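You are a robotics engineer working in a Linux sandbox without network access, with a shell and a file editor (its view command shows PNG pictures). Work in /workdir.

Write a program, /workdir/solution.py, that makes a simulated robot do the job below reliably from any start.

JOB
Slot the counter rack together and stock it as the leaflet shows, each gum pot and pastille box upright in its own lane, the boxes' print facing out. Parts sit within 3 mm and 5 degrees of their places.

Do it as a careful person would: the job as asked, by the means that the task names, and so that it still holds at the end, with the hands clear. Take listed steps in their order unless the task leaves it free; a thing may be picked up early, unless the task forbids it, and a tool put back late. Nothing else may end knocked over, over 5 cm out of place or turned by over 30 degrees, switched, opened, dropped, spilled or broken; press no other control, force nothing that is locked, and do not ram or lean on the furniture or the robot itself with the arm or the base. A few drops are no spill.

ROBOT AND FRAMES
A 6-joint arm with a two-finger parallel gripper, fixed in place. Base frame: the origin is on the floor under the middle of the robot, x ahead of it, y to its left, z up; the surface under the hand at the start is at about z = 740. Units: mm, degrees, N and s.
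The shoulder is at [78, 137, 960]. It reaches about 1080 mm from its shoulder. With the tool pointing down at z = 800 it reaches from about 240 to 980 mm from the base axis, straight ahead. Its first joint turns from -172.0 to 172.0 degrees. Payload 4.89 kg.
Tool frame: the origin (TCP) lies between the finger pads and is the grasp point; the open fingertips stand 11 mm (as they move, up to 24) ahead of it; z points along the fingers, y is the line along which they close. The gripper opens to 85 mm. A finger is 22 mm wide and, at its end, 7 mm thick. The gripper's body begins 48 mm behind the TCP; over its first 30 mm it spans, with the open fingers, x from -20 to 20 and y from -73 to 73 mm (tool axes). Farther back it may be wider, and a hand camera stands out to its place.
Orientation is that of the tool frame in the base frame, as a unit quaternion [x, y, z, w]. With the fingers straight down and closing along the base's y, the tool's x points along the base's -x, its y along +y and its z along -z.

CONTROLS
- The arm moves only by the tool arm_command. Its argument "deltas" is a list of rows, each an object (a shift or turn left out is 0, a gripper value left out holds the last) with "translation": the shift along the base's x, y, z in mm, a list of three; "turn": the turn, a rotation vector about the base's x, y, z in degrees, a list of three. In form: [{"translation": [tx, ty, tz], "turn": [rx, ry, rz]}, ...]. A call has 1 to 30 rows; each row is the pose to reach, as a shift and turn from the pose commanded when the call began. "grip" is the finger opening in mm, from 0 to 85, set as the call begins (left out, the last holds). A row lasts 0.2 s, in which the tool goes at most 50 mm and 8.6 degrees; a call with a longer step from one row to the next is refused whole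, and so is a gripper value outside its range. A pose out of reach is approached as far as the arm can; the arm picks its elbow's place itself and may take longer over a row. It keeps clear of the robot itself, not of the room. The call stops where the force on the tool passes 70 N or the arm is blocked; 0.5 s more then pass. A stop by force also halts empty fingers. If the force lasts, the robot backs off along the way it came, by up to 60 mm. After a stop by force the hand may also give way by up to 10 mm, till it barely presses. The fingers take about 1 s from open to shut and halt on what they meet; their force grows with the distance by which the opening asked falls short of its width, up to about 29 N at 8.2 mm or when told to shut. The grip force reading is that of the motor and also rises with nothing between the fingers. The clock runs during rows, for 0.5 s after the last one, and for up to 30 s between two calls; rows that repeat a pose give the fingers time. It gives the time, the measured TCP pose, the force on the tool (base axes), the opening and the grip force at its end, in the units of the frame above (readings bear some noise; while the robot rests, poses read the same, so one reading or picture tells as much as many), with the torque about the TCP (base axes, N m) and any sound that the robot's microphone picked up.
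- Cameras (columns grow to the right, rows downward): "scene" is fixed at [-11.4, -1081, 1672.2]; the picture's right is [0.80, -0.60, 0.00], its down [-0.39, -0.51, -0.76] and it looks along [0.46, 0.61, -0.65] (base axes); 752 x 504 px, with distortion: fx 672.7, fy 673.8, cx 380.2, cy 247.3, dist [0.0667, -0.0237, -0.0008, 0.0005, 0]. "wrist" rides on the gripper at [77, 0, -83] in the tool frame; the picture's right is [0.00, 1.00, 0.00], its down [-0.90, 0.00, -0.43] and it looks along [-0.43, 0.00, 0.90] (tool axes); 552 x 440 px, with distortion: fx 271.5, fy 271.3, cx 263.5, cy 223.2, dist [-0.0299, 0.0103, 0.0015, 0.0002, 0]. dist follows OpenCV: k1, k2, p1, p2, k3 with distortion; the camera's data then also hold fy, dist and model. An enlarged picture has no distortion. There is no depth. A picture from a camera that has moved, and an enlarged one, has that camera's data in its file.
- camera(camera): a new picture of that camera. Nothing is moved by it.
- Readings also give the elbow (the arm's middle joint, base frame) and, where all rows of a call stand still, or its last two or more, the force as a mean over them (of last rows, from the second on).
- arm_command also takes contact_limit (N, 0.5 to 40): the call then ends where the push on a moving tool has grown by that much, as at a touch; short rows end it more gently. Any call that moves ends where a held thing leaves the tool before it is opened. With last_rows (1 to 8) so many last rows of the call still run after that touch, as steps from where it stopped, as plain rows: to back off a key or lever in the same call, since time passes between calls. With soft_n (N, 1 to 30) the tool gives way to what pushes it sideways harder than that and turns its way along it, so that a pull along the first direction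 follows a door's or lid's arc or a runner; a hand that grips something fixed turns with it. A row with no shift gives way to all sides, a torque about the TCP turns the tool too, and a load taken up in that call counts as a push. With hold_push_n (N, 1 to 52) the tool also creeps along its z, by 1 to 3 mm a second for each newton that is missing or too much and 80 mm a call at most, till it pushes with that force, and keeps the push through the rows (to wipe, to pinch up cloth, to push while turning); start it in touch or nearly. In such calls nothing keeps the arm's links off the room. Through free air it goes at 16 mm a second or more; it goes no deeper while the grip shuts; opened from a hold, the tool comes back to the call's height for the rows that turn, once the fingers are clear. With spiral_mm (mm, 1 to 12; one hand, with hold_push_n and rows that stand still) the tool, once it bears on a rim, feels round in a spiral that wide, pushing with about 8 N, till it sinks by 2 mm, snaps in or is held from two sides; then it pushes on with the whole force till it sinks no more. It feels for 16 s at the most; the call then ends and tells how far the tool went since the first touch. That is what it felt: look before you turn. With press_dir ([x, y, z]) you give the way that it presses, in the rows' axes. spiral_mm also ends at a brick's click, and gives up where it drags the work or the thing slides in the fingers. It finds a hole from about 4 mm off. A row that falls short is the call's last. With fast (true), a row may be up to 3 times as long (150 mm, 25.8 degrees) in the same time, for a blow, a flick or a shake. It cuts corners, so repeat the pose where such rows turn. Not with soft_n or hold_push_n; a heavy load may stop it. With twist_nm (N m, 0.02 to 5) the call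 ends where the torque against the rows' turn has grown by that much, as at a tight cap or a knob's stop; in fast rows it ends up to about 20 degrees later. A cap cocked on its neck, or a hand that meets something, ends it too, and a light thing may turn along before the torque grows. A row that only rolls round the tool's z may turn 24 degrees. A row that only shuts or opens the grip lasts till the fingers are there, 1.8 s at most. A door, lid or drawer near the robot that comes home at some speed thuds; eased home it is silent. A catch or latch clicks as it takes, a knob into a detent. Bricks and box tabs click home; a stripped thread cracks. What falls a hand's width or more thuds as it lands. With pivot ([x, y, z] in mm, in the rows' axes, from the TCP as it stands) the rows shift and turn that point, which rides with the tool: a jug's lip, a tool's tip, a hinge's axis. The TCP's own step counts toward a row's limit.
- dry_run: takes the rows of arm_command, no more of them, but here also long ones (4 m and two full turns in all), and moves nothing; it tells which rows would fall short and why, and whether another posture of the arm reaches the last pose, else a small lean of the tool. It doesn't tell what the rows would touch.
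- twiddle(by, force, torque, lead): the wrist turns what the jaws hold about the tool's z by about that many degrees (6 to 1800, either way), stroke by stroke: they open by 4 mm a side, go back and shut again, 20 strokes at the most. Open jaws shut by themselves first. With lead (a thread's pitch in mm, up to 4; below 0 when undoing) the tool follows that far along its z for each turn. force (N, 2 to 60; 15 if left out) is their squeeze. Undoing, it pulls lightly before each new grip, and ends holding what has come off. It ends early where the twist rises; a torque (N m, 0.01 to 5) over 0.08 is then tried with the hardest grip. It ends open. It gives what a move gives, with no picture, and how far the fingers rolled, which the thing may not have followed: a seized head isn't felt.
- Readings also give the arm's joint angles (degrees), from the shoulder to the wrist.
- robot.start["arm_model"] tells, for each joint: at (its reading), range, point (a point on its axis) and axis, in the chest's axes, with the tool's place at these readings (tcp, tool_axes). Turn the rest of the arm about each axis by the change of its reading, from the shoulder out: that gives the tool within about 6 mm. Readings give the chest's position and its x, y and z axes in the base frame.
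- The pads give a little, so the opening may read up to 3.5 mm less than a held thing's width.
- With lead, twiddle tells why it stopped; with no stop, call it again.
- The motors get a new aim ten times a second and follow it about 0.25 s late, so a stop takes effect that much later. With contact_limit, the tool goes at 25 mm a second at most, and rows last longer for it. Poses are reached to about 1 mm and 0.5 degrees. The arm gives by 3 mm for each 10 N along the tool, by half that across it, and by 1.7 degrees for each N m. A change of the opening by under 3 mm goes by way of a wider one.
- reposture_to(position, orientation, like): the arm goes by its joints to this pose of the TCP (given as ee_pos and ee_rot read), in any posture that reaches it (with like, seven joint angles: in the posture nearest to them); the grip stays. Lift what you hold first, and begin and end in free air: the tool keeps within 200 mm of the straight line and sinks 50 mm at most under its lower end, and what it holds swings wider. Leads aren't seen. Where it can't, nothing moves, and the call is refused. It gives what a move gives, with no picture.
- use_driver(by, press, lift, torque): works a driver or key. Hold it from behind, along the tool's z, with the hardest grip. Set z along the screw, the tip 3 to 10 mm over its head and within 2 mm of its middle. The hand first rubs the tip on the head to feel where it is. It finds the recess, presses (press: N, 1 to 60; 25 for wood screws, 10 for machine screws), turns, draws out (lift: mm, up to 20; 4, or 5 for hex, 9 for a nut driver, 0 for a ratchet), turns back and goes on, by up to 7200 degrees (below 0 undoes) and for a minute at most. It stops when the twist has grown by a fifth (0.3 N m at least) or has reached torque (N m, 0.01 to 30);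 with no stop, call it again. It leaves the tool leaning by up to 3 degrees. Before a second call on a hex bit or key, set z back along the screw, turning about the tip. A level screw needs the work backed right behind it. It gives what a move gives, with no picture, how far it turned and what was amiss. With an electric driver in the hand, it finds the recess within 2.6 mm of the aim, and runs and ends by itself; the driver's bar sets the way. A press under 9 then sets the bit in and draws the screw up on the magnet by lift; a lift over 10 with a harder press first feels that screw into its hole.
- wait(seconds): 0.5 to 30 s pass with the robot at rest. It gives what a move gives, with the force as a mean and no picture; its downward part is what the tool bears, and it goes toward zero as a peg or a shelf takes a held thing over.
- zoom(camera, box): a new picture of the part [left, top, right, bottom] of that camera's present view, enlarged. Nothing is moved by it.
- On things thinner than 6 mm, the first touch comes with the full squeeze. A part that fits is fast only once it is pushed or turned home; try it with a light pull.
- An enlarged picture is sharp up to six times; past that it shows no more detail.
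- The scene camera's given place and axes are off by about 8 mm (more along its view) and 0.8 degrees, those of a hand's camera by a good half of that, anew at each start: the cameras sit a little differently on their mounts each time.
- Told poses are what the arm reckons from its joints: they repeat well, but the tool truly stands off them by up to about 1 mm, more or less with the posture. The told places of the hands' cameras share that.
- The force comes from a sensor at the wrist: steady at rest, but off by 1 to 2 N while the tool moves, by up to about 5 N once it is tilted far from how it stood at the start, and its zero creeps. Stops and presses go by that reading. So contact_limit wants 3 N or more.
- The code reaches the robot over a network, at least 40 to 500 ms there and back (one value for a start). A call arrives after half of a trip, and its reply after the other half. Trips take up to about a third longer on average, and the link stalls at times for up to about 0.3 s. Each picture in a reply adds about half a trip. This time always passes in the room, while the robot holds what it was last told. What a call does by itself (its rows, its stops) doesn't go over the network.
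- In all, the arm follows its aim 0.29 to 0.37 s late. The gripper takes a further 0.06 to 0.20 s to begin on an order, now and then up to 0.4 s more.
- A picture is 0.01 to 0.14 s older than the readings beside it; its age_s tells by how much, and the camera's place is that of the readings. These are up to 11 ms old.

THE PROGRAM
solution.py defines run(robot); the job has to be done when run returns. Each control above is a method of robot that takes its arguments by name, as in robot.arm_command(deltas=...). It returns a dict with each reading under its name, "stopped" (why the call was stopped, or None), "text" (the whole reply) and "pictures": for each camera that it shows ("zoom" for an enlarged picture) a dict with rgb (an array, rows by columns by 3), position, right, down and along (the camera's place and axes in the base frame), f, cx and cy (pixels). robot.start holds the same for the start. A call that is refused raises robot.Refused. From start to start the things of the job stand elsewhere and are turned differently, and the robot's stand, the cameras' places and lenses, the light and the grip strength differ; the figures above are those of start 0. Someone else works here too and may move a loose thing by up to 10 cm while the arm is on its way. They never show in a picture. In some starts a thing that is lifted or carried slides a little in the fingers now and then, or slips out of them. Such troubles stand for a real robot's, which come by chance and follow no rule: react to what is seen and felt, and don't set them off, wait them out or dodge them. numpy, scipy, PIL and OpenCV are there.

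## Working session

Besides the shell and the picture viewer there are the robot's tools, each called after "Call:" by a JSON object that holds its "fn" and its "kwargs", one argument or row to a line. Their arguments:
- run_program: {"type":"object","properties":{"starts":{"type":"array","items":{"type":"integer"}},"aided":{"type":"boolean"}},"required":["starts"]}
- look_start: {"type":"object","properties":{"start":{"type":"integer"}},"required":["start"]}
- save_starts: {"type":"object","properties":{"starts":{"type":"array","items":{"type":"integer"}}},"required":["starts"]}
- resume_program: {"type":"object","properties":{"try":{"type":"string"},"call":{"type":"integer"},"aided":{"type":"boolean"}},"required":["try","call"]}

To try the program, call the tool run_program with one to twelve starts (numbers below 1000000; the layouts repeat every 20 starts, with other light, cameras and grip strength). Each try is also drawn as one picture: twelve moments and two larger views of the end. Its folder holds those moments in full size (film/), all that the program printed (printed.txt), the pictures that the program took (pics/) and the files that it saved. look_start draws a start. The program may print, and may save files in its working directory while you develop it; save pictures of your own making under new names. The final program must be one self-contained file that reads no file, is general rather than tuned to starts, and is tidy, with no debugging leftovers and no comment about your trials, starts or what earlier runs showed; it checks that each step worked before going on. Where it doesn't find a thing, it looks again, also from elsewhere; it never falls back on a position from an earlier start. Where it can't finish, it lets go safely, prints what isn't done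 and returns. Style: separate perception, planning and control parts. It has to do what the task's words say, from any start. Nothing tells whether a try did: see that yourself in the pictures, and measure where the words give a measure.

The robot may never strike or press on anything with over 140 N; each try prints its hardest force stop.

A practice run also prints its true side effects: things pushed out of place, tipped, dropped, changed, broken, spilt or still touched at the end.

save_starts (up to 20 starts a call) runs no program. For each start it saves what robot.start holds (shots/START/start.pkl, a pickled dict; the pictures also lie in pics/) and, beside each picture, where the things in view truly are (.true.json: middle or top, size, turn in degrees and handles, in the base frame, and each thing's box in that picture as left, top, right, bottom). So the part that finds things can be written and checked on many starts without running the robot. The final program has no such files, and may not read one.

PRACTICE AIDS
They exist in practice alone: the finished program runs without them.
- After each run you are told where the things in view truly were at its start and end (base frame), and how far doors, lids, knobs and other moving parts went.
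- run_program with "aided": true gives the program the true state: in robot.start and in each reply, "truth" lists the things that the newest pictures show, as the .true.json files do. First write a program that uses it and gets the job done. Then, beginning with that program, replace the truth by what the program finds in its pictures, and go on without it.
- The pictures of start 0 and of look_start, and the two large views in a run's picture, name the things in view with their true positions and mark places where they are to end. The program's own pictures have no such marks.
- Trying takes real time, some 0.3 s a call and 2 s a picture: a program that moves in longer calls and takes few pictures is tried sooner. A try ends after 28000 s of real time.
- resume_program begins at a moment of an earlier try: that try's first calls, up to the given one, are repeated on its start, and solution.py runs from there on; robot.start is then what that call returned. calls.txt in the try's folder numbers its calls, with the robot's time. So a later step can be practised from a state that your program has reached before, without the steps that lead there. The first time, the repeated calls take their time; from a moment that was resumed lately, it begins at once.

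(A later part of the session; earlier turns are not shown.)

```bash
cd /workdir && ls -la . src runs && wc -l src/*
```

```text
.:
total 176
drwxr-xr-x  7 agent agent  4096 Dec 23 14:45 .
drwxr-xr-x 22 root  root   4096 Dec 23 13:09 ..
-rw-r--r--  1 agent agent   558 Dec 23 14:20 aid.py
-rwxr-xr-x  1 agent agent   160 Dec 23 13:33 build.sh
-rw-r--r--  1 agent agent   472 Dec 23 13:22 cal5.npy
-rw-r--r--  1 agent agent  1665 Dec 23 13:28 col.py
-rw-r--r--  1 agent agent  2112 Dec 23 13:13 devlib.py
-rw-r--r--  1 agent agent  2532 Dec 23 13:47 dv.py
-rw-r--r--  1 agent agent   155 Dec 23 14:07 ed.py
-rw-r--r--  1 agent agent  1273 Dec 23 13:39 exp_head.py
-rw-r--r--  1 agent agent  3617 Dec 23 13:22 geo1.py
-rw-r--r--  1 agent agent  1003 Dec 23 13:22 geo2.py
-rw-r--r--  1 agent agent   851 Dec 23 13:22 geo3.py
-rw-r--r--  1 agent agent   622 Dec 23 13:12 mont.py
drwxr-xr-x  2 agent agent  4096 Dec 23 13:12 pics
drwxr-xr-x 37 agent agent  4096 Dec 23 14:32 runs
drwxr-xr-x 22 agent agent  4096 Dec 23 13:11 shots
-rw-r--r--  1 agent agent   307 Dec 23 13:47 show.py
-rw-r--r--  1 agent agent 63633 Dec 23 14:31 solution.py
drwxr-xr-x  2 agent agent  4096 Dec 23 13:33 src
drwxr-xr-x  3 agent agent  4096 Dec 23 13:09 start0
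-rw-r--r--  1 agent agent  1092 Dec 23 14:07 sum.py
-rw-r--r--  1 agent agent   628 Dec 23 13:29 t1.py
-rw-r--r--  1 agent agent  1371 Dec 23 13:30 t2.py
-rw-r--r--  1 agent agent   853 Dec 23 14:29 t3.py
-rw-r--r--  1 agent agent  1321 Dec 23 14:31 t4.py
-rw-r--r--  1 agent agent  2135 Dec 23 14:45 t5.py

runs:
total 148
drwxr-xr-x 37 agent agent 4096 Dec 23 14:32 .
drwxr-xr-x  7 agent agent 4096 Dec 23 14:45 ..
drwxr-xr-x  4 agent agent 4096 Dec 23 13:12 002_start5
drwxr-xr-x  4 agent agent 4096 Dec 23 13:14 003_start5
drwxr-xr-x  4 agent agent 4096 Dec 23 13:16 004_start5
drwxr-xr-x  4 agent agent 4096 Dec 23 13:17 005_start5
drwxr-xr-x  4 agent agent 4096 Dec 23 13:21 006_start5
drwxr-xr-x  4 agent agent 4096 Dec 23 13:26 007_start22
drwxr-xr-x  4 agent agent 4096 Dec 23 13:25 007_start33
drwxr-xr-x  4 agent agent 4096 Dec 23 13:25 007_start36
drwxr-xr-x  4 agent agent 4096 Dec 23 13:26 007_start44
drwxr-xr-x  4 agent agent 4096 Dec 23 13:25 007_start58
drwxr-xr-x  4 agent agent 4096 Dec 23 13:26 007_start9
drwxr-xr-x  4 agent agent 4096 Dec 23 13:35 008_start5
drwxr-xr-x  4 agent agent 4096 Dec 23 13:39 009_start5
drwxr-xr-x  4 agent agent 4096 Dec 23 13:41 010_start5
drwxr-xr-x  4 agent agent 4096 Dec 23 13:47 011_start5
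drwxr-xr-x  4 agent agent 4096 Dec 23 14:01 012_start0
drwxr-xr-x  4 agent agent 4096 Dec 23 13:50 012_start1
drwxr-xr-x  4 agent agent 4096 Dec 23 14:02 012_start3
drwxr-xr-x  4 agent agent 4096 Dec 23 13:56 012_start5
drwxr-xr-x  4 agent agent 4096 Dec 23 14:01 012_start6
drwxr-xr-x  4 agent agent 4096 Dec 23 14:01 012_start7
drwxr-xr-x  4 agent agent 4096 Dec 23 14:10 013_start21
drwxr-xr-x  4 agent agent 4096 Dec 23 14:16 013_start6
drwxr-xr-x  4 agent agent 4096 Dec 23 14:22 014_start1
drwxr-xr-x  4 agent agent 4096 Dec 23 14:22 014_start10
drwxr-xr-x  4 agent agent 4096 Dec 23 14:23 014_start11
drwxr-xr-x  4 agent agent 4096 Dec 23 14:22 014_start12
drwxr-xr-x  4 agent agent 4096 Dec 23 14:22 014_start13
drwxr-xr-x  4 agent agent 4096 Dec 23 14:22 014_start14
drwxr-xr-x  4 agent agent 4096 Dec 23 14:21 014_start2
drwxr-xr-x  4 agent agent 4096 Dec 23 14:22 014_start21
drwxr-xr-x  4 agent agent 4096 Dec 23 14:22 014_start4
drwxr-xr-x  4 agent agent 4096 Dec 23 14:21 014_start8
drwxr-xr-x  4 agent agent 4096 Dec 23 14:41 015_start1
drwxr-xr-x  4 agent agent 4096 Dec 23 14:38 015_start8

src:
total 92
drwxr-xr-x 2 agent agent  4096 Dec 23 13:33 .
drwxr-xr-x 7 agent agent  4096 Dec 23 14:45 ..
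-rw-r--r-- 1 agent agent  4634 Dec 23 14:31 a_head.py
-rw-r--r-- 1 agent agent  5431 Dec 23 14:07 b_product.py
-rw-r--r-- 1 agent agent 18386 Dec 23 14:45 c_see.py
-rw-r--r-- 1 agent agent  3537 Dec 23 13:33 d_kin.py
-rw-r--r-- 1 agent agent  7311 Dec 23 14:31 d_plan.py
-rw-r--r-- 1 agent agent  4729 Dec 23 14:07 e_arm.py
-rw-r--r-- 1 agent agent  6812 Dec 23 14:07 f_bench.py
-rw-r--r-- 1 agent agent  8211 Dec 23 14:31 g_job.py
-rw-r--r-- 1 agent agent  5194 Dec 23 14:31 z_dev.py
  139 src/a_head.py
  136 src/b_product.py
  354 src/c_see.py
   76 src/d_kin.py
  152 src/d_plan.py
  104 src/e_arm.py
  128 src/f_bench.py
  166 src/g_job.py
   77 src/z_dev.py
 1332 total
```

```bash
cd /workdir && cat src/a_head.py src/b_product.py
```

```text
"""Slots the counter rack together and stocks it as its leaflet shows.

Units are mm, degrees and N. Poses are 4 x 4 matrices in the robot's base frame.
The parts of this file: geometry, product, perception, planning, control, job.
"""
from dataclasses import dataclass, field

import cv2
import numpy as np
from scipy.ndimage import gaussian_filter1d
from scipy.optimize import least_squares
from scipy.spatial import cKDTree
from scipy.spatial.transform import Rotation


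# ================================================================ geometry

def shift(x=0.0, y=0.0, z=0.0):
    pose = np.eye(4)
    pose[:3, 3] = x, y, z
    return pose


def turn(x=0.0, y=0.0, z=0.0):
    pose = np.eye(4)
    pose[:3, :3] = cv2.Rodrigues(np.radians([x, y, z]))[0]
    return pose


def nudge(six):
    """The pose made of a shift (first three) and a rotation vector (last three)."""
    pose = turn(*six[3:])
    pose[:3, 3] = six[:3]
    return pose


def as_six(pose):
    return np.r_[pose[:3, 3], Rotation.from_matrix(pose[:3, :3]).as_rotvec(degrees=True)]


def inverse(pose):
    result = np.eye(4)
    result[:3, :3] = pose[:3, :3].T
    result[:3, 3] = -pose[:3, :3].T @ pose[:3, 3]
    return result


def apply(pose, points):
    return np.asarray(points, float) @ pose[:3, :3].T + pose[:3, 3]


def unit(vectors):
    return vectors / (np.linalg.norm(vectors, axis=-1, keepdims=True) + 1e-12)


def wrap(angle):
    return (angle + 180.0) % 360.0 - 180.0


def yaw_of(pose):
    return np.degrees(np.arctan2(pose[1, 0], pose[0, 0]))


def tilt_of(pose):
    return np.degrees(np.arccos(np.clip(pose[2, 2], -1, 1)))


def levelled(pose):
    return shift(*pose[:3, 3]) @ turn(z=yaw_of(pose))


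def gap_between(a, b):
    """Distance and angle between two poses."""
    six = as_six(inverse(a) @ b)
    return np.linalg.norm(six[:3]), np.linalg.norm(six[3:])


def triangulate(outline):
    """Index triples that tile a counter-clockwise polygon."""
    def side(a, b, c):
        return (b[0] - a[0]) * (c[1] - a[1]) - (b[1] - a[1]) * (c[0] - a[0])

    left, triangles = list(range(len(outline))), []
    while len(left) > 2:
        for k in range(len(left)):
            ear = left[k - 2], left[k - 1], left[k]
            a, b, c = (outline[i] for i in ear)
            if side(a, b, c) > -1e-9 and not any(
                    min(side(a, b, outline[i]), side(b, c, outline[i]), side(c, a, outline[i])) > -1e-9
                    for i in left if i not in ear):
                break
        triangles.append(ear)
        left.remove(ear[1])
    return triangles


class Shape:
    """A solid as triangles, and as points along its edges with the two faces that meet there."""

    def __init__(self, triangles, edges, spacing=3.0):
        self.triangles = np.array(triangles, float)
        self.vertices = np.unique(self.triangles.reshape(-1, 3), axis=0)
        self.low, self.high = self.vertices.min(0), self.vertices.max(0)
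        self.middle = (self.low + self.high) / 2
        samples = []
        for a, b, first, second in edges:
            a, b = np.array(a, float), np.array(b, float)
            count = int(np.linalg.norm(b - a) / spacing) + 1
            samples += [(a + (b - a) * (k + 1) / (count + 1), unit(b - a), first, second) for k in range(count)]
        self.points, self.tangents, self.first, self.second = np.array(samples, float).transpose(1, 0, 2)


def prism(outline, axis, low, high):
    """Triangles and convex edges of a counter-clockwise outline drawn out along one axis."""
    def point(flat, level):
        return np.insert(np.array(flat, float), axis, level)

    outline = np.array(outline, float)
    steps = unit(np.roll(outline, -1, 0) - outline)
    normals = steps[:, ::-1] * [1, -1]
    triangles = [[point(outline[i], level) for i in tile] for tile in triangulate(outline) for level in (low, high)]
    edges = []
    for k, (a, b) in enumerate(zip(outline, np.roll(outline, -1, 0))):
        triangles += [[point(a, low), point(b, low), point(b, high)], [point(a, low), point(b, high), point(a, high)]]
        for level, sign in ((low, -1), (high, 1)):
            edges.append((point(a, level), point(b, level), point(normals[k], 0), point((0, 0), sign)))
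        if normals[k - 1] @ steps[k] < 0:
            edges.append((point(a, low), point(a, high), point(normals[k - 1], 0), point(normals[k], 0)))
    return triangles, edges


def block(xs, ys, zs):
    return prism([(xs[0], ys[0]), (xs[1], ys[0]), (xs[1], ys[1]), (xs[0], ys[1])], 2, *zs)


def joined(*solids):
    return [t for solid in solids for t in solid[0]], [e for solid in solids for e in solid[1]]


# ================================================================ product
# The rack's frame lies under the middle of its base: x to the customer's right, y to the back.
# A plate's frame lies in the middle of its lower edge: x along it, z up.

TABLE_Z = 740.0
SLOT_XS = (-97.5, -32.5, 32.5, 97.5)
SLOT_FLOOR, LOW_TIER, HIGH_TIER, STEP_Y = 8.0, 18.0, 43.0, -5.0
FRONT_NOTCH, MIDDLE_NOTCH, BACK_NOTCH = -53.0, 3.0, 53.0
GROOVE_PITCH, GROOVE_FLOOR, STAND_HEIGHT = 38.0, 8.0, 18.0


def notch(x, mouth, end):
    """Outline of a chamfered notch, in counter-clockwise order of the plate's outline."""
    s = np.sign(mouth - end)
    half = [(4.9 * s, mouth), (2.9 * s, mouth - 3 * s), (2.9 * s, end)]
    return [(x + dx, z) for dx, z in half] + [(x - dx, z) for dx, z in reversed(half)]


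def upright_shape(front, middle, back):
    rise = [(42.5, back), (12.5, middle)] if back > middle else []
    outline = [(-65, 2), (-63, 0), (63, 0), (65, 2), (65, back), *notch(BACK_NOTCH, back, 48), *rise,
               *notch(MIDDLE_NOTCH, middle, 48), (-11.5, middle), (-39.5, front),
               *notch(FRONT_NOTCH, front, 23), (-65, front)]
    return Shape(*prism(outline, 1, -2.5, 2.5), spacing=2.0)


def crosspiece_shape(height, corner):
    outline = [(-112, 2), (-110, 0), *(p for x in SLOT_XS for p in notch(x, 0, 13.5)), (110, 0), (112, 2),
               (112, height - corner), (112 - corner, height), (corner - 112, height), (-112, height - corner)]
    return Shape(*prism(outline, 1, -2.5, 2.5), spacing=2.0)


def base_shape():
    up, triangles, edges = (0, 0, 1), [], []
    walls = [-118] + [x + s * 3.9 for x in SLOT_XS for s in (-1, 1)] + [118]
    for side, top in ((-1, LOW_TIER), (1, HIGH_TIER)):
        rim, end = side * 74, side * 65.6
        triangles += block((-118, 118), sorted((end, rim)), (0, top))[0]
        edges.append(((-118, rim, top), (118, rim, top), up, (0, side, 0)))
        for xs in zip(walls[::2], walls[1::2]):
            triangles += block(xs, sorted((STEP_Y, end)), (0, top))[0]
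            if side > 0:
                edges.append(((xs[0], STEP_Y, top), (xs[1], STEP_Y, top), up, (0, -1, 0)))
        for s in (-1, 1):
            edges.append(((s * 118, rim, top), (s * 118, STEP_Y, top), up, (s, 0, 0)))
            edges += [((x + s * 2.85, end, top - 1), (x + s * 2.85, STEP_Y, top - 1), up, (-s, 0, 0))
                      for x in SLOT_XS]
        edges += [((x - 2.85, end, top), (x + 2.85, end, top), up, (0, -side, 0)) for x in SLOT_XS]
    return Shape(triangles, edges)


def pot_shape():
    angles = np.radians(np.arange(0, 360, 15))
    circle = np.c_[np.cos(angles), np.sin(angles)]
    return Shape(*joined(prism(20.1 * circle, 2, 1.5, 48), prism(18.5 * circle, 2, 53, 69)))


def stand_shape(length, width):
    return Shape(*block((-length / 2, length / 2), (-width / 2, width / 2), (0, STAND_HEIGHT)))


SHAPES = {
    "base": base_shape(),
    "divider": upright_shape(36, 61, 61),
    "side panel": upright_shape(44, 74, 94),
    "rail": crosspiece_shape(28, 3),
    "header": crosspiece_shape(130, 12),
    "box": Shape(*block((-22.8, 22.8), (-15.8, 15.8), (0.2, 79.8))),
    "pot": pot_shape(),
    "panel stand": stand_shape(100, 158),
    "rail stand": stand_shape(150, 120),
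}


@dataclass(eq=False)
class Thing:
    """A thing on the table, in a holder (a stand, the rack) or in the hand."""
    kind: str
    colour: str
    local: np.ndarray = field(default_factory=shift)
    holder: object = None
    load: list = field(default_factory=list)

    @property
    def name(self):
        return f"{self.colour} {self.kind}"

    @property
    def shape(self):
        return SHAPES[self.kind]

    @property
    def pose(self):
        return self.holder.pose @ self.local if self.holder else self.local

    @pose.setter
    def pose(self, pose):
        self.local = inverse(self.holder.pose) @ pose if self.holder else pose

    @property
    def centre(self):
        return apply(self.pose, self.shape.middle)

    def hand_to(self, holder, local=None):
        pose = self.pose if local is None else holder.pose @ local
        if self.holder:
            self.holder.load.remove(self)
        if holder:
            holder.load.append(self)
        self.holder = holder
        self.pose = pose

    def members(self):
        """The thing and what it holds, each with its pose in the thing's frame."""
        return [(self, np.eye(4))] + [(part, part.local) for part in self.load]


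def fingertip(opening):
    """How far the fingertips stand ahead of the TCP."""
    return np.sqrt(57.15 ** 2 - (opening / 2 - 5.3) ** 2) - 32.7


def finger_blocks(opening):
    """The fingers and their links as (xs, ys, zs) blocks in the tool frame."""
    tip, inner = fingertip(opening), opening / 2
    outer = 62 + inner / 4
    one_side = [(11, inner, inner + 7, tip - 38, tip), (7.5, inner, inner + 13.5, tip - 38, tip - 6),
                (14, inner, inner + 30, tip - 48, tip - 37), (14, inner, (inner + 32 + outer) / 2, -43, tip - 48),
                (20, inner / 2, inner + 16, -60, tip - 58), (14, 0, outer, -85, -43), (20, 0, 42, -95, -48)]
    return [((-x, x), sorted((s * y0, s * y1)), (z0, z1)) for x, y0, y1, z0, z1 in one_side for s in (-1, 1)]


HOUSING_BLOCKS = [((-38, 38), (-40, 40), (-190, -92)), ((38, 100), (-14, 14), (-125, -78)),
                  ((-55, -30), (-14, 14), (-120, -80)), ((-45, 45), (-45, 45), (-300, -190))]
```

```bash
cd /workdir && cat src/c_see.py
```

```text
# ================================================================ perception

HUES = {"brown": (15, 5.5), "orange": (23.5, 5), "wood": (32, 6), "yellow": (45, 9), "green": (116, 25),
        "teal": (181, 20), "blue": (221, 14), "purple": (267, 20), "pink": (332, 13), "red": (358, 9)}


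def likeness(rgb, colour):
    """How well white-balanced pixels (the table is 1, 1, 1) match a colour, from 0 to 1."""
    hue, saturation, value = cv2.split(cv2.cvtColor(np.float32(rgb), cv2.COLOR_RGB2HSV))
    if colour == "white":
        return np.clip((0.32 - saturation) / 0.12, 0, 1) * np.clip((value - 0.6) / 0.5, 0, 1)
    middle, width = HUES[colour]
    palest = 0.15 if colour == "wood" else 0.25
    return (np.exp(-np.square(np.square(wrap(hue - middle) / width))) * np.clip((saturation - palest) / 0.15, 0, 1)
            * np.clip((value - 0.12) / 0.1, 0, 1))


def camera_pose(picture):
    pose = shift(*picture["position"])
    pose[:3, :3] = Rotation.from_matrix(np.c_[picture["right"], picture["down"], picture["along"]]).as_matrix()
    return pose


def table_colour(picture):
    pixels = picture["rgb"].reshape(-1, 3).astype(np.float32)
    pixels = pixels[(pixels.max(1) > 70) & (pixels.max(1) < 250)]
    saturation = 1 - pixels.min(1) / pixels.max(1)
    return np.median(pixels[saturation < max(0.25, np.percentile(saturation, 40))], axis=0)


class View:
    """A white-balanced picture without distortion, and the camera that took it."""

    def __init__(self, picture, white, correction, hand=()):
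        self.f, self.middle = picture["f"], np.array([picture["cx"], picture["cy"]])
        rgb = np.ascontiguousarray(picture["rgb"])
        if "dist" in picture:
            lens = np.array([[self.f, 0, picture["cx"]], [0, self.f, picture["cy"]], [0, 0, 1]])
            rgb = cv2.undistort(rgb, lens, np.array(picture["dist"], float))
        self.rgb = np.float32(rgb / white)
        self.size = np.array(rgb.shape[1::-1])
        self.told = camera_pose(picture)
        self.pose = self.told @ correction
        self.hand = np.reshape(hand, (-1, 3, 3))
        self.masks = {}

    @property
    def eye(self):
        return self.pose[:3, 3]

    def mask(self, colour):
        if colour not in self.masks:
            self.masks[colour] = likeness(cv2.GaussianBlur(self.rgb, (0, 0), 0.8), colour)
        return self.masks[colour]

    def project(self, points):
        local = apply(inverse(self.pose), points)
        return local[..., :2] / np.maximum(local[..., 2:], 1.0) * self.f + self.middle

    def on_level(self, pixel, z):
        ray = self.pose[:3, :3] @ np.r_[(pixel - self.middle) / self.f, 1]
        return self.eye + ray * (z - self.eye[2]) / min(ray[2], -1e-3)

    def scale(self, point):
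        """Pixels per mm at a point."""
        return self.f / max(apply(inverse(self.pose), point)[2], 30.0)

    def shows(self, points, triangles=()):
        """Which points lie in the picture and are hidden neither by the triangles nor by the hand."""
        pixels = self.project(points)
        shown = np.all((pixels > 4) & (pixels < self.size - 5), axis=1)
        corners = np.concatenate([np.reshape(triangles, (-1, 3, 3)), self.hand]) - self.eye
        corners = corners[np.abs(np.linalg.det(corners)) > 1.0]
        if len(corners) and shown.any():
            weights = np.linalg.inv(corners.transpose(0, 2, 1)) @ (points[shown] - self.eye).T
            shown[shown] = ~((weights.min(1) >= 0) & (weights.sum(1) > 1.006)).any(0)
        return shown

    def paint(self, canvas, triangles, value, corner=(0, 0)):
        for triangle in np.int32(np.clip(self.project(triangles) - corner, -4000, 4000) * 8):
            cv2.fillConvexPoly(canvas, triangle, value, shift=3)
        return canvas

    def blank(self):
        return np.zeros(self.size[::-1], np.uint8)


def triangles_of(things):
    return np.concatenate([np.empty((0, 3, 3))] + [apply(t.pose, t.shape.triangles) for t in things])


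class Edges:
    """The edges of a thing that a view should show, and the search for them across their direction."""

    STEP = 0.5

    def __init__(self, view, members, pose, others):
        self.view = view
        hiding = np.concatenate([triangles_of(others)] + [apply(pose @ at, t.shape.triangles) for t, at in members])
        eye, up = apply(inverse(pose), view.eye), pose[2, :3]
        rows, colours, expected = [], [], []
        for thing, at in members:
            shape = thing.shape
            points = apply(at, shape.points)
            tangents, first, second = (v @ at[:3, :3].T for v in (shape.tangents, shape.first, shape.second))
            sight = unit(eye - points)
            facing = np.array([(first * sight).sum(1), (second * sight).sum(1)])
            crease = facing.min(0) > 0
            swap = np.where(crease, second @ up > first @ up, facing[1] > facing[0])[:, None]
            face, beyond = np.where(swap, second, first), np.where(swap, first, second)
            usable = ((face * sight).sum(1) > 0.1) & (~crease | ((face - beyond) @ up > 0.4))
            expected += list(np.where((thing.colour == "white") & (face @ up < 0.5), 0.2, 1.0)[usable])
            outward = beyond - (face * beyond).sum(1, keepdims=True) * face
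            rows.append(np.stack([points, tangents, unit(outward)], 1)[usable])
            colours += [thing.colour] * usable.sum()
        rows = np.concatenate(rows)
        shown = view.shows(apply(pose, rows[:, 0]), hiding)
        self.points, self.tangents, self.outward = rows[shown].transpose(1, 0, 2)
        self.colours, self.expected = np.array(colours)[shown], np.array(expected)[shown]
        rounding = 0.6 if members[0][0].kind in ("box", "pot") else 0.35
        self.grain = max(1.0, rounding * view.scale(apply(pose, members[0][0].shape.middle)))

    def scan(self, pose, frame, reach):
        """Edge strength by offset in pixels, and how each offset changes as the thing moves in a frame."""
        view, points = self.view, apply(pose, self.points)
        pixels = view.project(points)
        along = unit(view.project(apply(pose, self.points + 0.1 * self.tangents)) - pixels)
        across = along[:, ::-1] * [1, -1]
        across *= np.sign(((view.project(apply(pose, self.points + 0.1 * self.outward)) - pixels) * across)
                          .sum(1, keepdims=True))
        offsets = np.arange(-int(reach) - 4, int(reach) + 4.1, self.STEP)
        spots = np.float32(pixels[:, None] + offsets[:, None] * across[:, None])
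        lines = np.mean([cv2.remap(view.rgb, spots + np.float32(k * along[:, None]), None, cv2.INTER_LINEAR,
                                   borderMode=cv2.BORDER_REPLICATE) for k in (-1.5, -0.5, 0.5, 1.5)], axis=0)
        smooth = gaussian_filter1d(lines, 1.6, axis=1)
        change = gaussian_filter1d(lines, 1.6, axis=1, order=1) / self.STEP
        alike = np.zeros(lines.shape[:2])
        for colour in set(self.colours):
            alike[self.colours == colour] = likeness(smooth[self.colours == colour], colour)
        darker = change.sum(2) < 0
        gate = np.minimum(2 * np.roll(alike, 4, 1), 1) * np.where(darker, 1, np.clip(2 - 2.5 * np.roll(alike, -4, 1), 0, 1))
        gate[:, :4] = gate[:, -4:] = 0

        local = apply(inverse(view.pose), points)
        pull = np.c_[across, -(across * local[:, :2]).sum(1) / local[:, 2]] * (view.f / local[:, 2:])
        pull = pull @ view.pose[:3, :3].T @ frame[:3, :3]
        slopes = np.c_[pull, np.radians(np.cross(apply(inverse(frame), points), pull))]
        return offsets, np.linalg.norm(change, axis=2), gate, slopes

    def support(self, pose, frame, moves, cell):
        """How much edge each of many small moves would lay the points on; the moves lie a cell apart."""
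        slopes = self.scan(pose, frame, 1)[3]
        wanted = np.float32(moves) @ np.float32(slopes.T)
        offsets, contrast, gate, _ = self.scan(pose, frame, min(np.abs(wanted).max() + 2, 80))
        blur = max((np.abs(slopes) * cell).max() * 0.6, 0.3) / self.STEP
        strength = gaussian_filter1d(np.tanh(contrast / 0.08) * gate, blur, axis=1)
        strength[:, [0, -1]] = 0
        index = np.clip(wanted / self.STEP + len(offsets) / 2, 0, len(offsets) - 1).astype(np.int16)
        return strength[np.arange(len(slopes)), index].sum(1)

    def nearest(self, pose, frame, reach):
        """For each edge point the offset of the likeliest edge, whether there is one, and the slopes."""
        offsets, contrast, gate, slopes = self.scan(pose, frame, reach)
        before, after = np.roll(contrast, 1, 1), np.roll(contrast, -1, 1)
        merit = ((contrast >= before) & (contrast > after) & (contrast * gate > 0.012) & (np.abs(offsets) <= reach)) \
            * np.sqrt(contrast) * gate * np.exp(-np.square(offsets / reach))
        at = np.arange(len(merit)), merit.argmax(1)
        bend = np.minimum(before[at] - 2 * contrast[at] + after[at], -1e-6)
        exact = offsets[at[1]] + self.STEP * np.clip((before[at] - after[at]) / bend / 2, -1, 1)
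        return exact, (merit[at] > 0) * np.tanh(contrast[at] / 0.04), slopes


@dataclass
class Fit:
    pose: np.ndarray
    edges: float = 0.0
    cover: float = 0.0

    @property
    def score(self):
        return self.edges * self.cover

    @property
    def good(self):
        return self.edges > 0.45 and self.cover > 0.35


def fit(views, thing, pose, spread, others=(), frame=None):
    """Fits a thing's edges to some views. The spread is the doubt in shift and turn, in the frame's axes."""
    members, spread = thing.members(), np.array(spread, float)
    frame = pose if frame is None else frame

    def moved(six):
        return frame @ nudge(six) @ inverse(frame) @ pose, frame @ shift(*six[:3])

    move = np.zeros(6)
    for share in (2.0, 0.6):
        outlines = [e for e in (Edges(view, members, moved(move)[0], others) for view in views) if len(e.points) >= 12]
        if not outlines:
            return Fit(pose)
        leverage = np.abs(np.concatenate([e.scan(*moved(move), 1)[3] for e in outlines])).max(0) * spread * share
        counts = np.clip(np.ceil(leverage / 1.2), 1, 10) * (np.argsort(np.argsort(-leverage)) < 3)
        cell = spread * share / np.maximum(counts, 1) * (counts > 0)
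        moves = np.stack(np.meshgrid(*[np.arange(-n, n + 1) for n in counts]), -1).reshape(-1, 6) * cell
        support = sum(e.support(*moved(move), moves, cell) for e in outlines)
        move += moves[np.argmax(support * (1 - 0.004 * np.square(moves / spread / share).sum(1)))]
    for reach in (4, 3, 2.5, 2, 2, 2):
        stiffness, pull, matched = np.diag(spread ** -2), -move / spread ** 2, []
        for edges in outlines:
            offsets, found, slopes = edges.nearest(*moved(move), reach * edges.grain)
            weights = found / (1 + np.square(3 * offsets / reach / edges.grain)) / (0.7 * edges.grain) ** 2
            stiffness += slopes.T * weights @ slopes
            pull += slopes.T @ (weights * offsets)
            matched.append((found > 0) & (np.abs(offsets) < 1.3 * edges.grain))
        move += np.linalg.solve(stiffness, pull)
    matched, expected = np.concatenate(matched), np.concatenate([e.expected for e in outlines])
    pose = moved(move)[0]
    right, shown = np.sum([colour_cover(view, members, pose, others) for view in views], axis=0)
    return Fit(pose, matched.sum() / np.maximum(matched, expected).sum(), right / shown)


def colour_cover(view, members, pose, others):
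    """The visible surface that has the right colour, and all the visible surface."""
    placed = [apply(pose @ at, thing.shape.triangles) for thing, at in members]
    hiding = np.concatenate([triangles_of(others)] + placed)
    random, right, shown = np.random.default_rng(0), 0.0, 1e-6
    for (thing, _), triangles in zip(members, placed):
        normals = np.cross(triangles[:, 1] - triangles[:, 0], triangles[:, 2] - triangles[:, 0])
        areas = np.abs((normals * unit(triangles[:, 0] - view.eye)).sum(1))
        chosen = triangles[random.choice(len(areas), 400, p=areas / areas.sum())]
        points = (chosen * random.dirichlet([1, 1, 1], 400)[:, :, None]).sum(1)
        columns, rows = np.int32(view.project(points[view.shows(points, hiding)]) + 0.5).T
        weight = areas.sum() * (0.1 if thing.colour == "white" else 1)
        right += weight * np.minimum(2 * view.mask(thing.colour)[rows, columns], 1).sum()
        shown += weight * np.clip((view.rgb[rows, columns].max(1) - 0.12) / 0.1, 0.2, 1).sum()
    return right, shown


def outline_matches(view, thing, rests):
    """Poses, best first, at which a thing's outline matches patches of its colours."""
    members = thing.members()
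    corners = np.concatenate([apply(at, t.shape.vertices) for t, at in members])
    radius = np.linalg.norm(np.ptp(corners, axis=0)) / 2
    level = apply(rests[0], corners)[:, 2].mean()
    unseen = view.paint(view.blank(), view.hand, 1) > 0
    colours = sorted({t.colour for t, _ in members} - {"white"}) or ["white"]
    keys = [c for c in colours if c != "wood"] or colours

    def around(seed):
        half = int(min(1.5 * radius * view.scale(seed), 450)) + 4
        shrink = max(1, half // 45)
        half -= half % shrink
        pixel = np.int32(view.project(seed))

        def small(image):
            return cv2.resize(np.float32(image), None, fx=1 / shrink, fy=1 / shrink, interpolation=cv2.INTER_AREA)

        window = np.float32([[1, 0, 2 * half - pixel[0]], [0, 1, 2 * half - pixel[1]]])
        masks = [small(cv2.warpAffine(np.where(unseen, 0.3, view.mask(c)), window, (4 * half, 4 * half), borderValue=0.3))
                 for c in colours]
        for rest in rests:
            pose = shift(*(seed - apply(rest, corners).mean(0))[:2]) @ rest
            canvas = np.zeros((2 * half, 2 * half), np.uint8)
            order = [members[0]] + sorted(members[1:], key=lambda m: -np.linalg.norm((pose @ m[1])[:3, 3] - view.eye))
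            for part, at in order:
                number = colours.index(part.colour) + 1 if part.colour in colours else 0
                view.paint(canvas, apply(pose @ at, part.shape.triangles), number, pixel - half)
            scores = 0
            for number, mask in enumerate(masks, 1):
                inside = small(canvas == number)
                band = cv2.dilate(inside, np.ones((9, 9))) - inside
                template = inside / (inside.sum() + 1) - band / (band.sum() + 1)
                scores = scores + cv2.matchTemplate(mask, template, cv2.TM_CCORR) / len(masks)
            _, score, _, spot = cv2.minMaxLoc(scores)
            found = view.on_level(view.project(seed) + np.array(spot) * shrink - half, level)
            yield score, shift(*(found - seed)) @ pose

    patches = np.uint8((np.max([view.mask(c) for c in keys], axis=0) > 0.5) & ~unseen)
    bridge = 2 * int(0.2 * radius * view.scale(view.on_level(view.size / 2, level))) + 1
    count, labels = cv2.connectedComponents(cv2.dilate(cv2.medianBlur(patches, 3), np.ones((bridge, bridge))))
    seeds = []
    for label in range(1, count):
        pixels = np.argwhere((labels == label) & (patches > 0))[:, ::-1]
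        seed = view.on_level(pixels.mean(0), level)
        share = len(pixels) / (radius * view.scale(seed)) ** 2
        if share > 0.04 and np.hypot(*seed[:2]) < 1400:
            seeds.append((share, seed))

    matches = []
    for _, seed in sorted(seeds, key=lambda s: -s[0])[:5]:
        score, pose = max(around(seed), key=lambda m: m[0])
        if score > 0.2:
            matches += around(np.r_[apply(pose, corners).mean(0)[:2], level])
    return sorted(matches, key=lambda m: -m[0])


def standing_poses(kind):
    turns = {"pot": [0], "box": range(0, 180, 12)}.get(kind, range(0, 360, 10))
    return [shift(z=TABLE_Z) @ turn(z=yaw) for yaw in turns]


def search(view, thing, rests, others=(), doubt=1.0):
    """Finds a thing anywhere in a view, resting on the table in one of the given ways."""
    matches = outline_matches(view, thing, rests)
    tried, best, best_score = [], Fit(thing.pose), 0.0
    for score, pose in matches:
        if score < max(0.35, 0.7 * matches[0][0]) or len(tried) == 4:
            break
        if any(np.all(np.less(gap_between(pose, other), (25, 15))) for other in tried):
            continue
        tried.append(pose)
        frame = shift(*apply(pose, thing.shape.middle)) @ turn(z=yaw_of(pose))
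        found = fit([view], thing, pose, (3, 3, 0.5 * doubt, 0.1 * doubt, 0.1 * doubt, 4), others, frame)
        if found.score * score > best_score:
            best, best_score = found, found.score * score
    return best


def mount_correction(sightings):
    """Where the hand camera sits off its told place, from (view, seen pose) pairs of the rack's base.

    Gives the correction, the pose of the base and the largest disagreement in standard deviations.
    """
    marks = np.array([(x, y, z) for x in (-100, 0, 100)
                      for y, z in ((-65, LOW_TIER), (-15, LOW_TIER), (5, HIGH_TIER), (65, HIGH_TIER))])
    pixels = [view.project(apply(pose, marks)) for view, pose in sightings]
    jitter = np.array([0.25, 0.25, 0.25, 0.05, 0.05, 0.05])
    guess = levelled(sightings[0][1])

    def residuals(x):
        base = guess @ nudge(x[6:12])
        result = [x[:3] / 5, x[3:6] / 0.5, [base[2, 3] - TABLE_Z], x[9:11] / 0.1, x[12:]]
        for (view, _), seen, error in zip(sightings, pixels, x[12:].reshape(-1, 6)):
            local = apply(inverse(view.told @ nudge(x[:6]) @ nudge(error * jitter)) @ base, marks)
            result.append((local[:, :2] / local[:, 2:] * view.f + view.middle - seen).ravel() / 0.2)
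        return np.concatenate(result)

    x = least_squares(residuals, np.zeros(12 + 6 * len(sightings))).x
    return nudge(x[:6]), levelled(guess @ nudge(x[6:12])), np.abs(x[12:]).max()


def scene_correction(view, sightings):
    """Where the scene camera sits off its told place, from (seen, true) pairs of points."""
    seen, true = np.array(sightings).transpose(1, 0, 2)

    def residuals(x):
        local = apply(inverse(view.told @ nudge(x)), true)
        misses = local[:, :2] / local[:, 2:] * view.f + view.middle - view.project(seen)
        return np.r_[x[:3] / 20, x[3:] / 1.5, misses.ravel() / 0.5]

    rough = least_squares(residuals, np.zeros(6), loss="soft_l1").x
    return nudge(least_squares(residuals, rough, loss="cauchy", f_scale=2).x)
```

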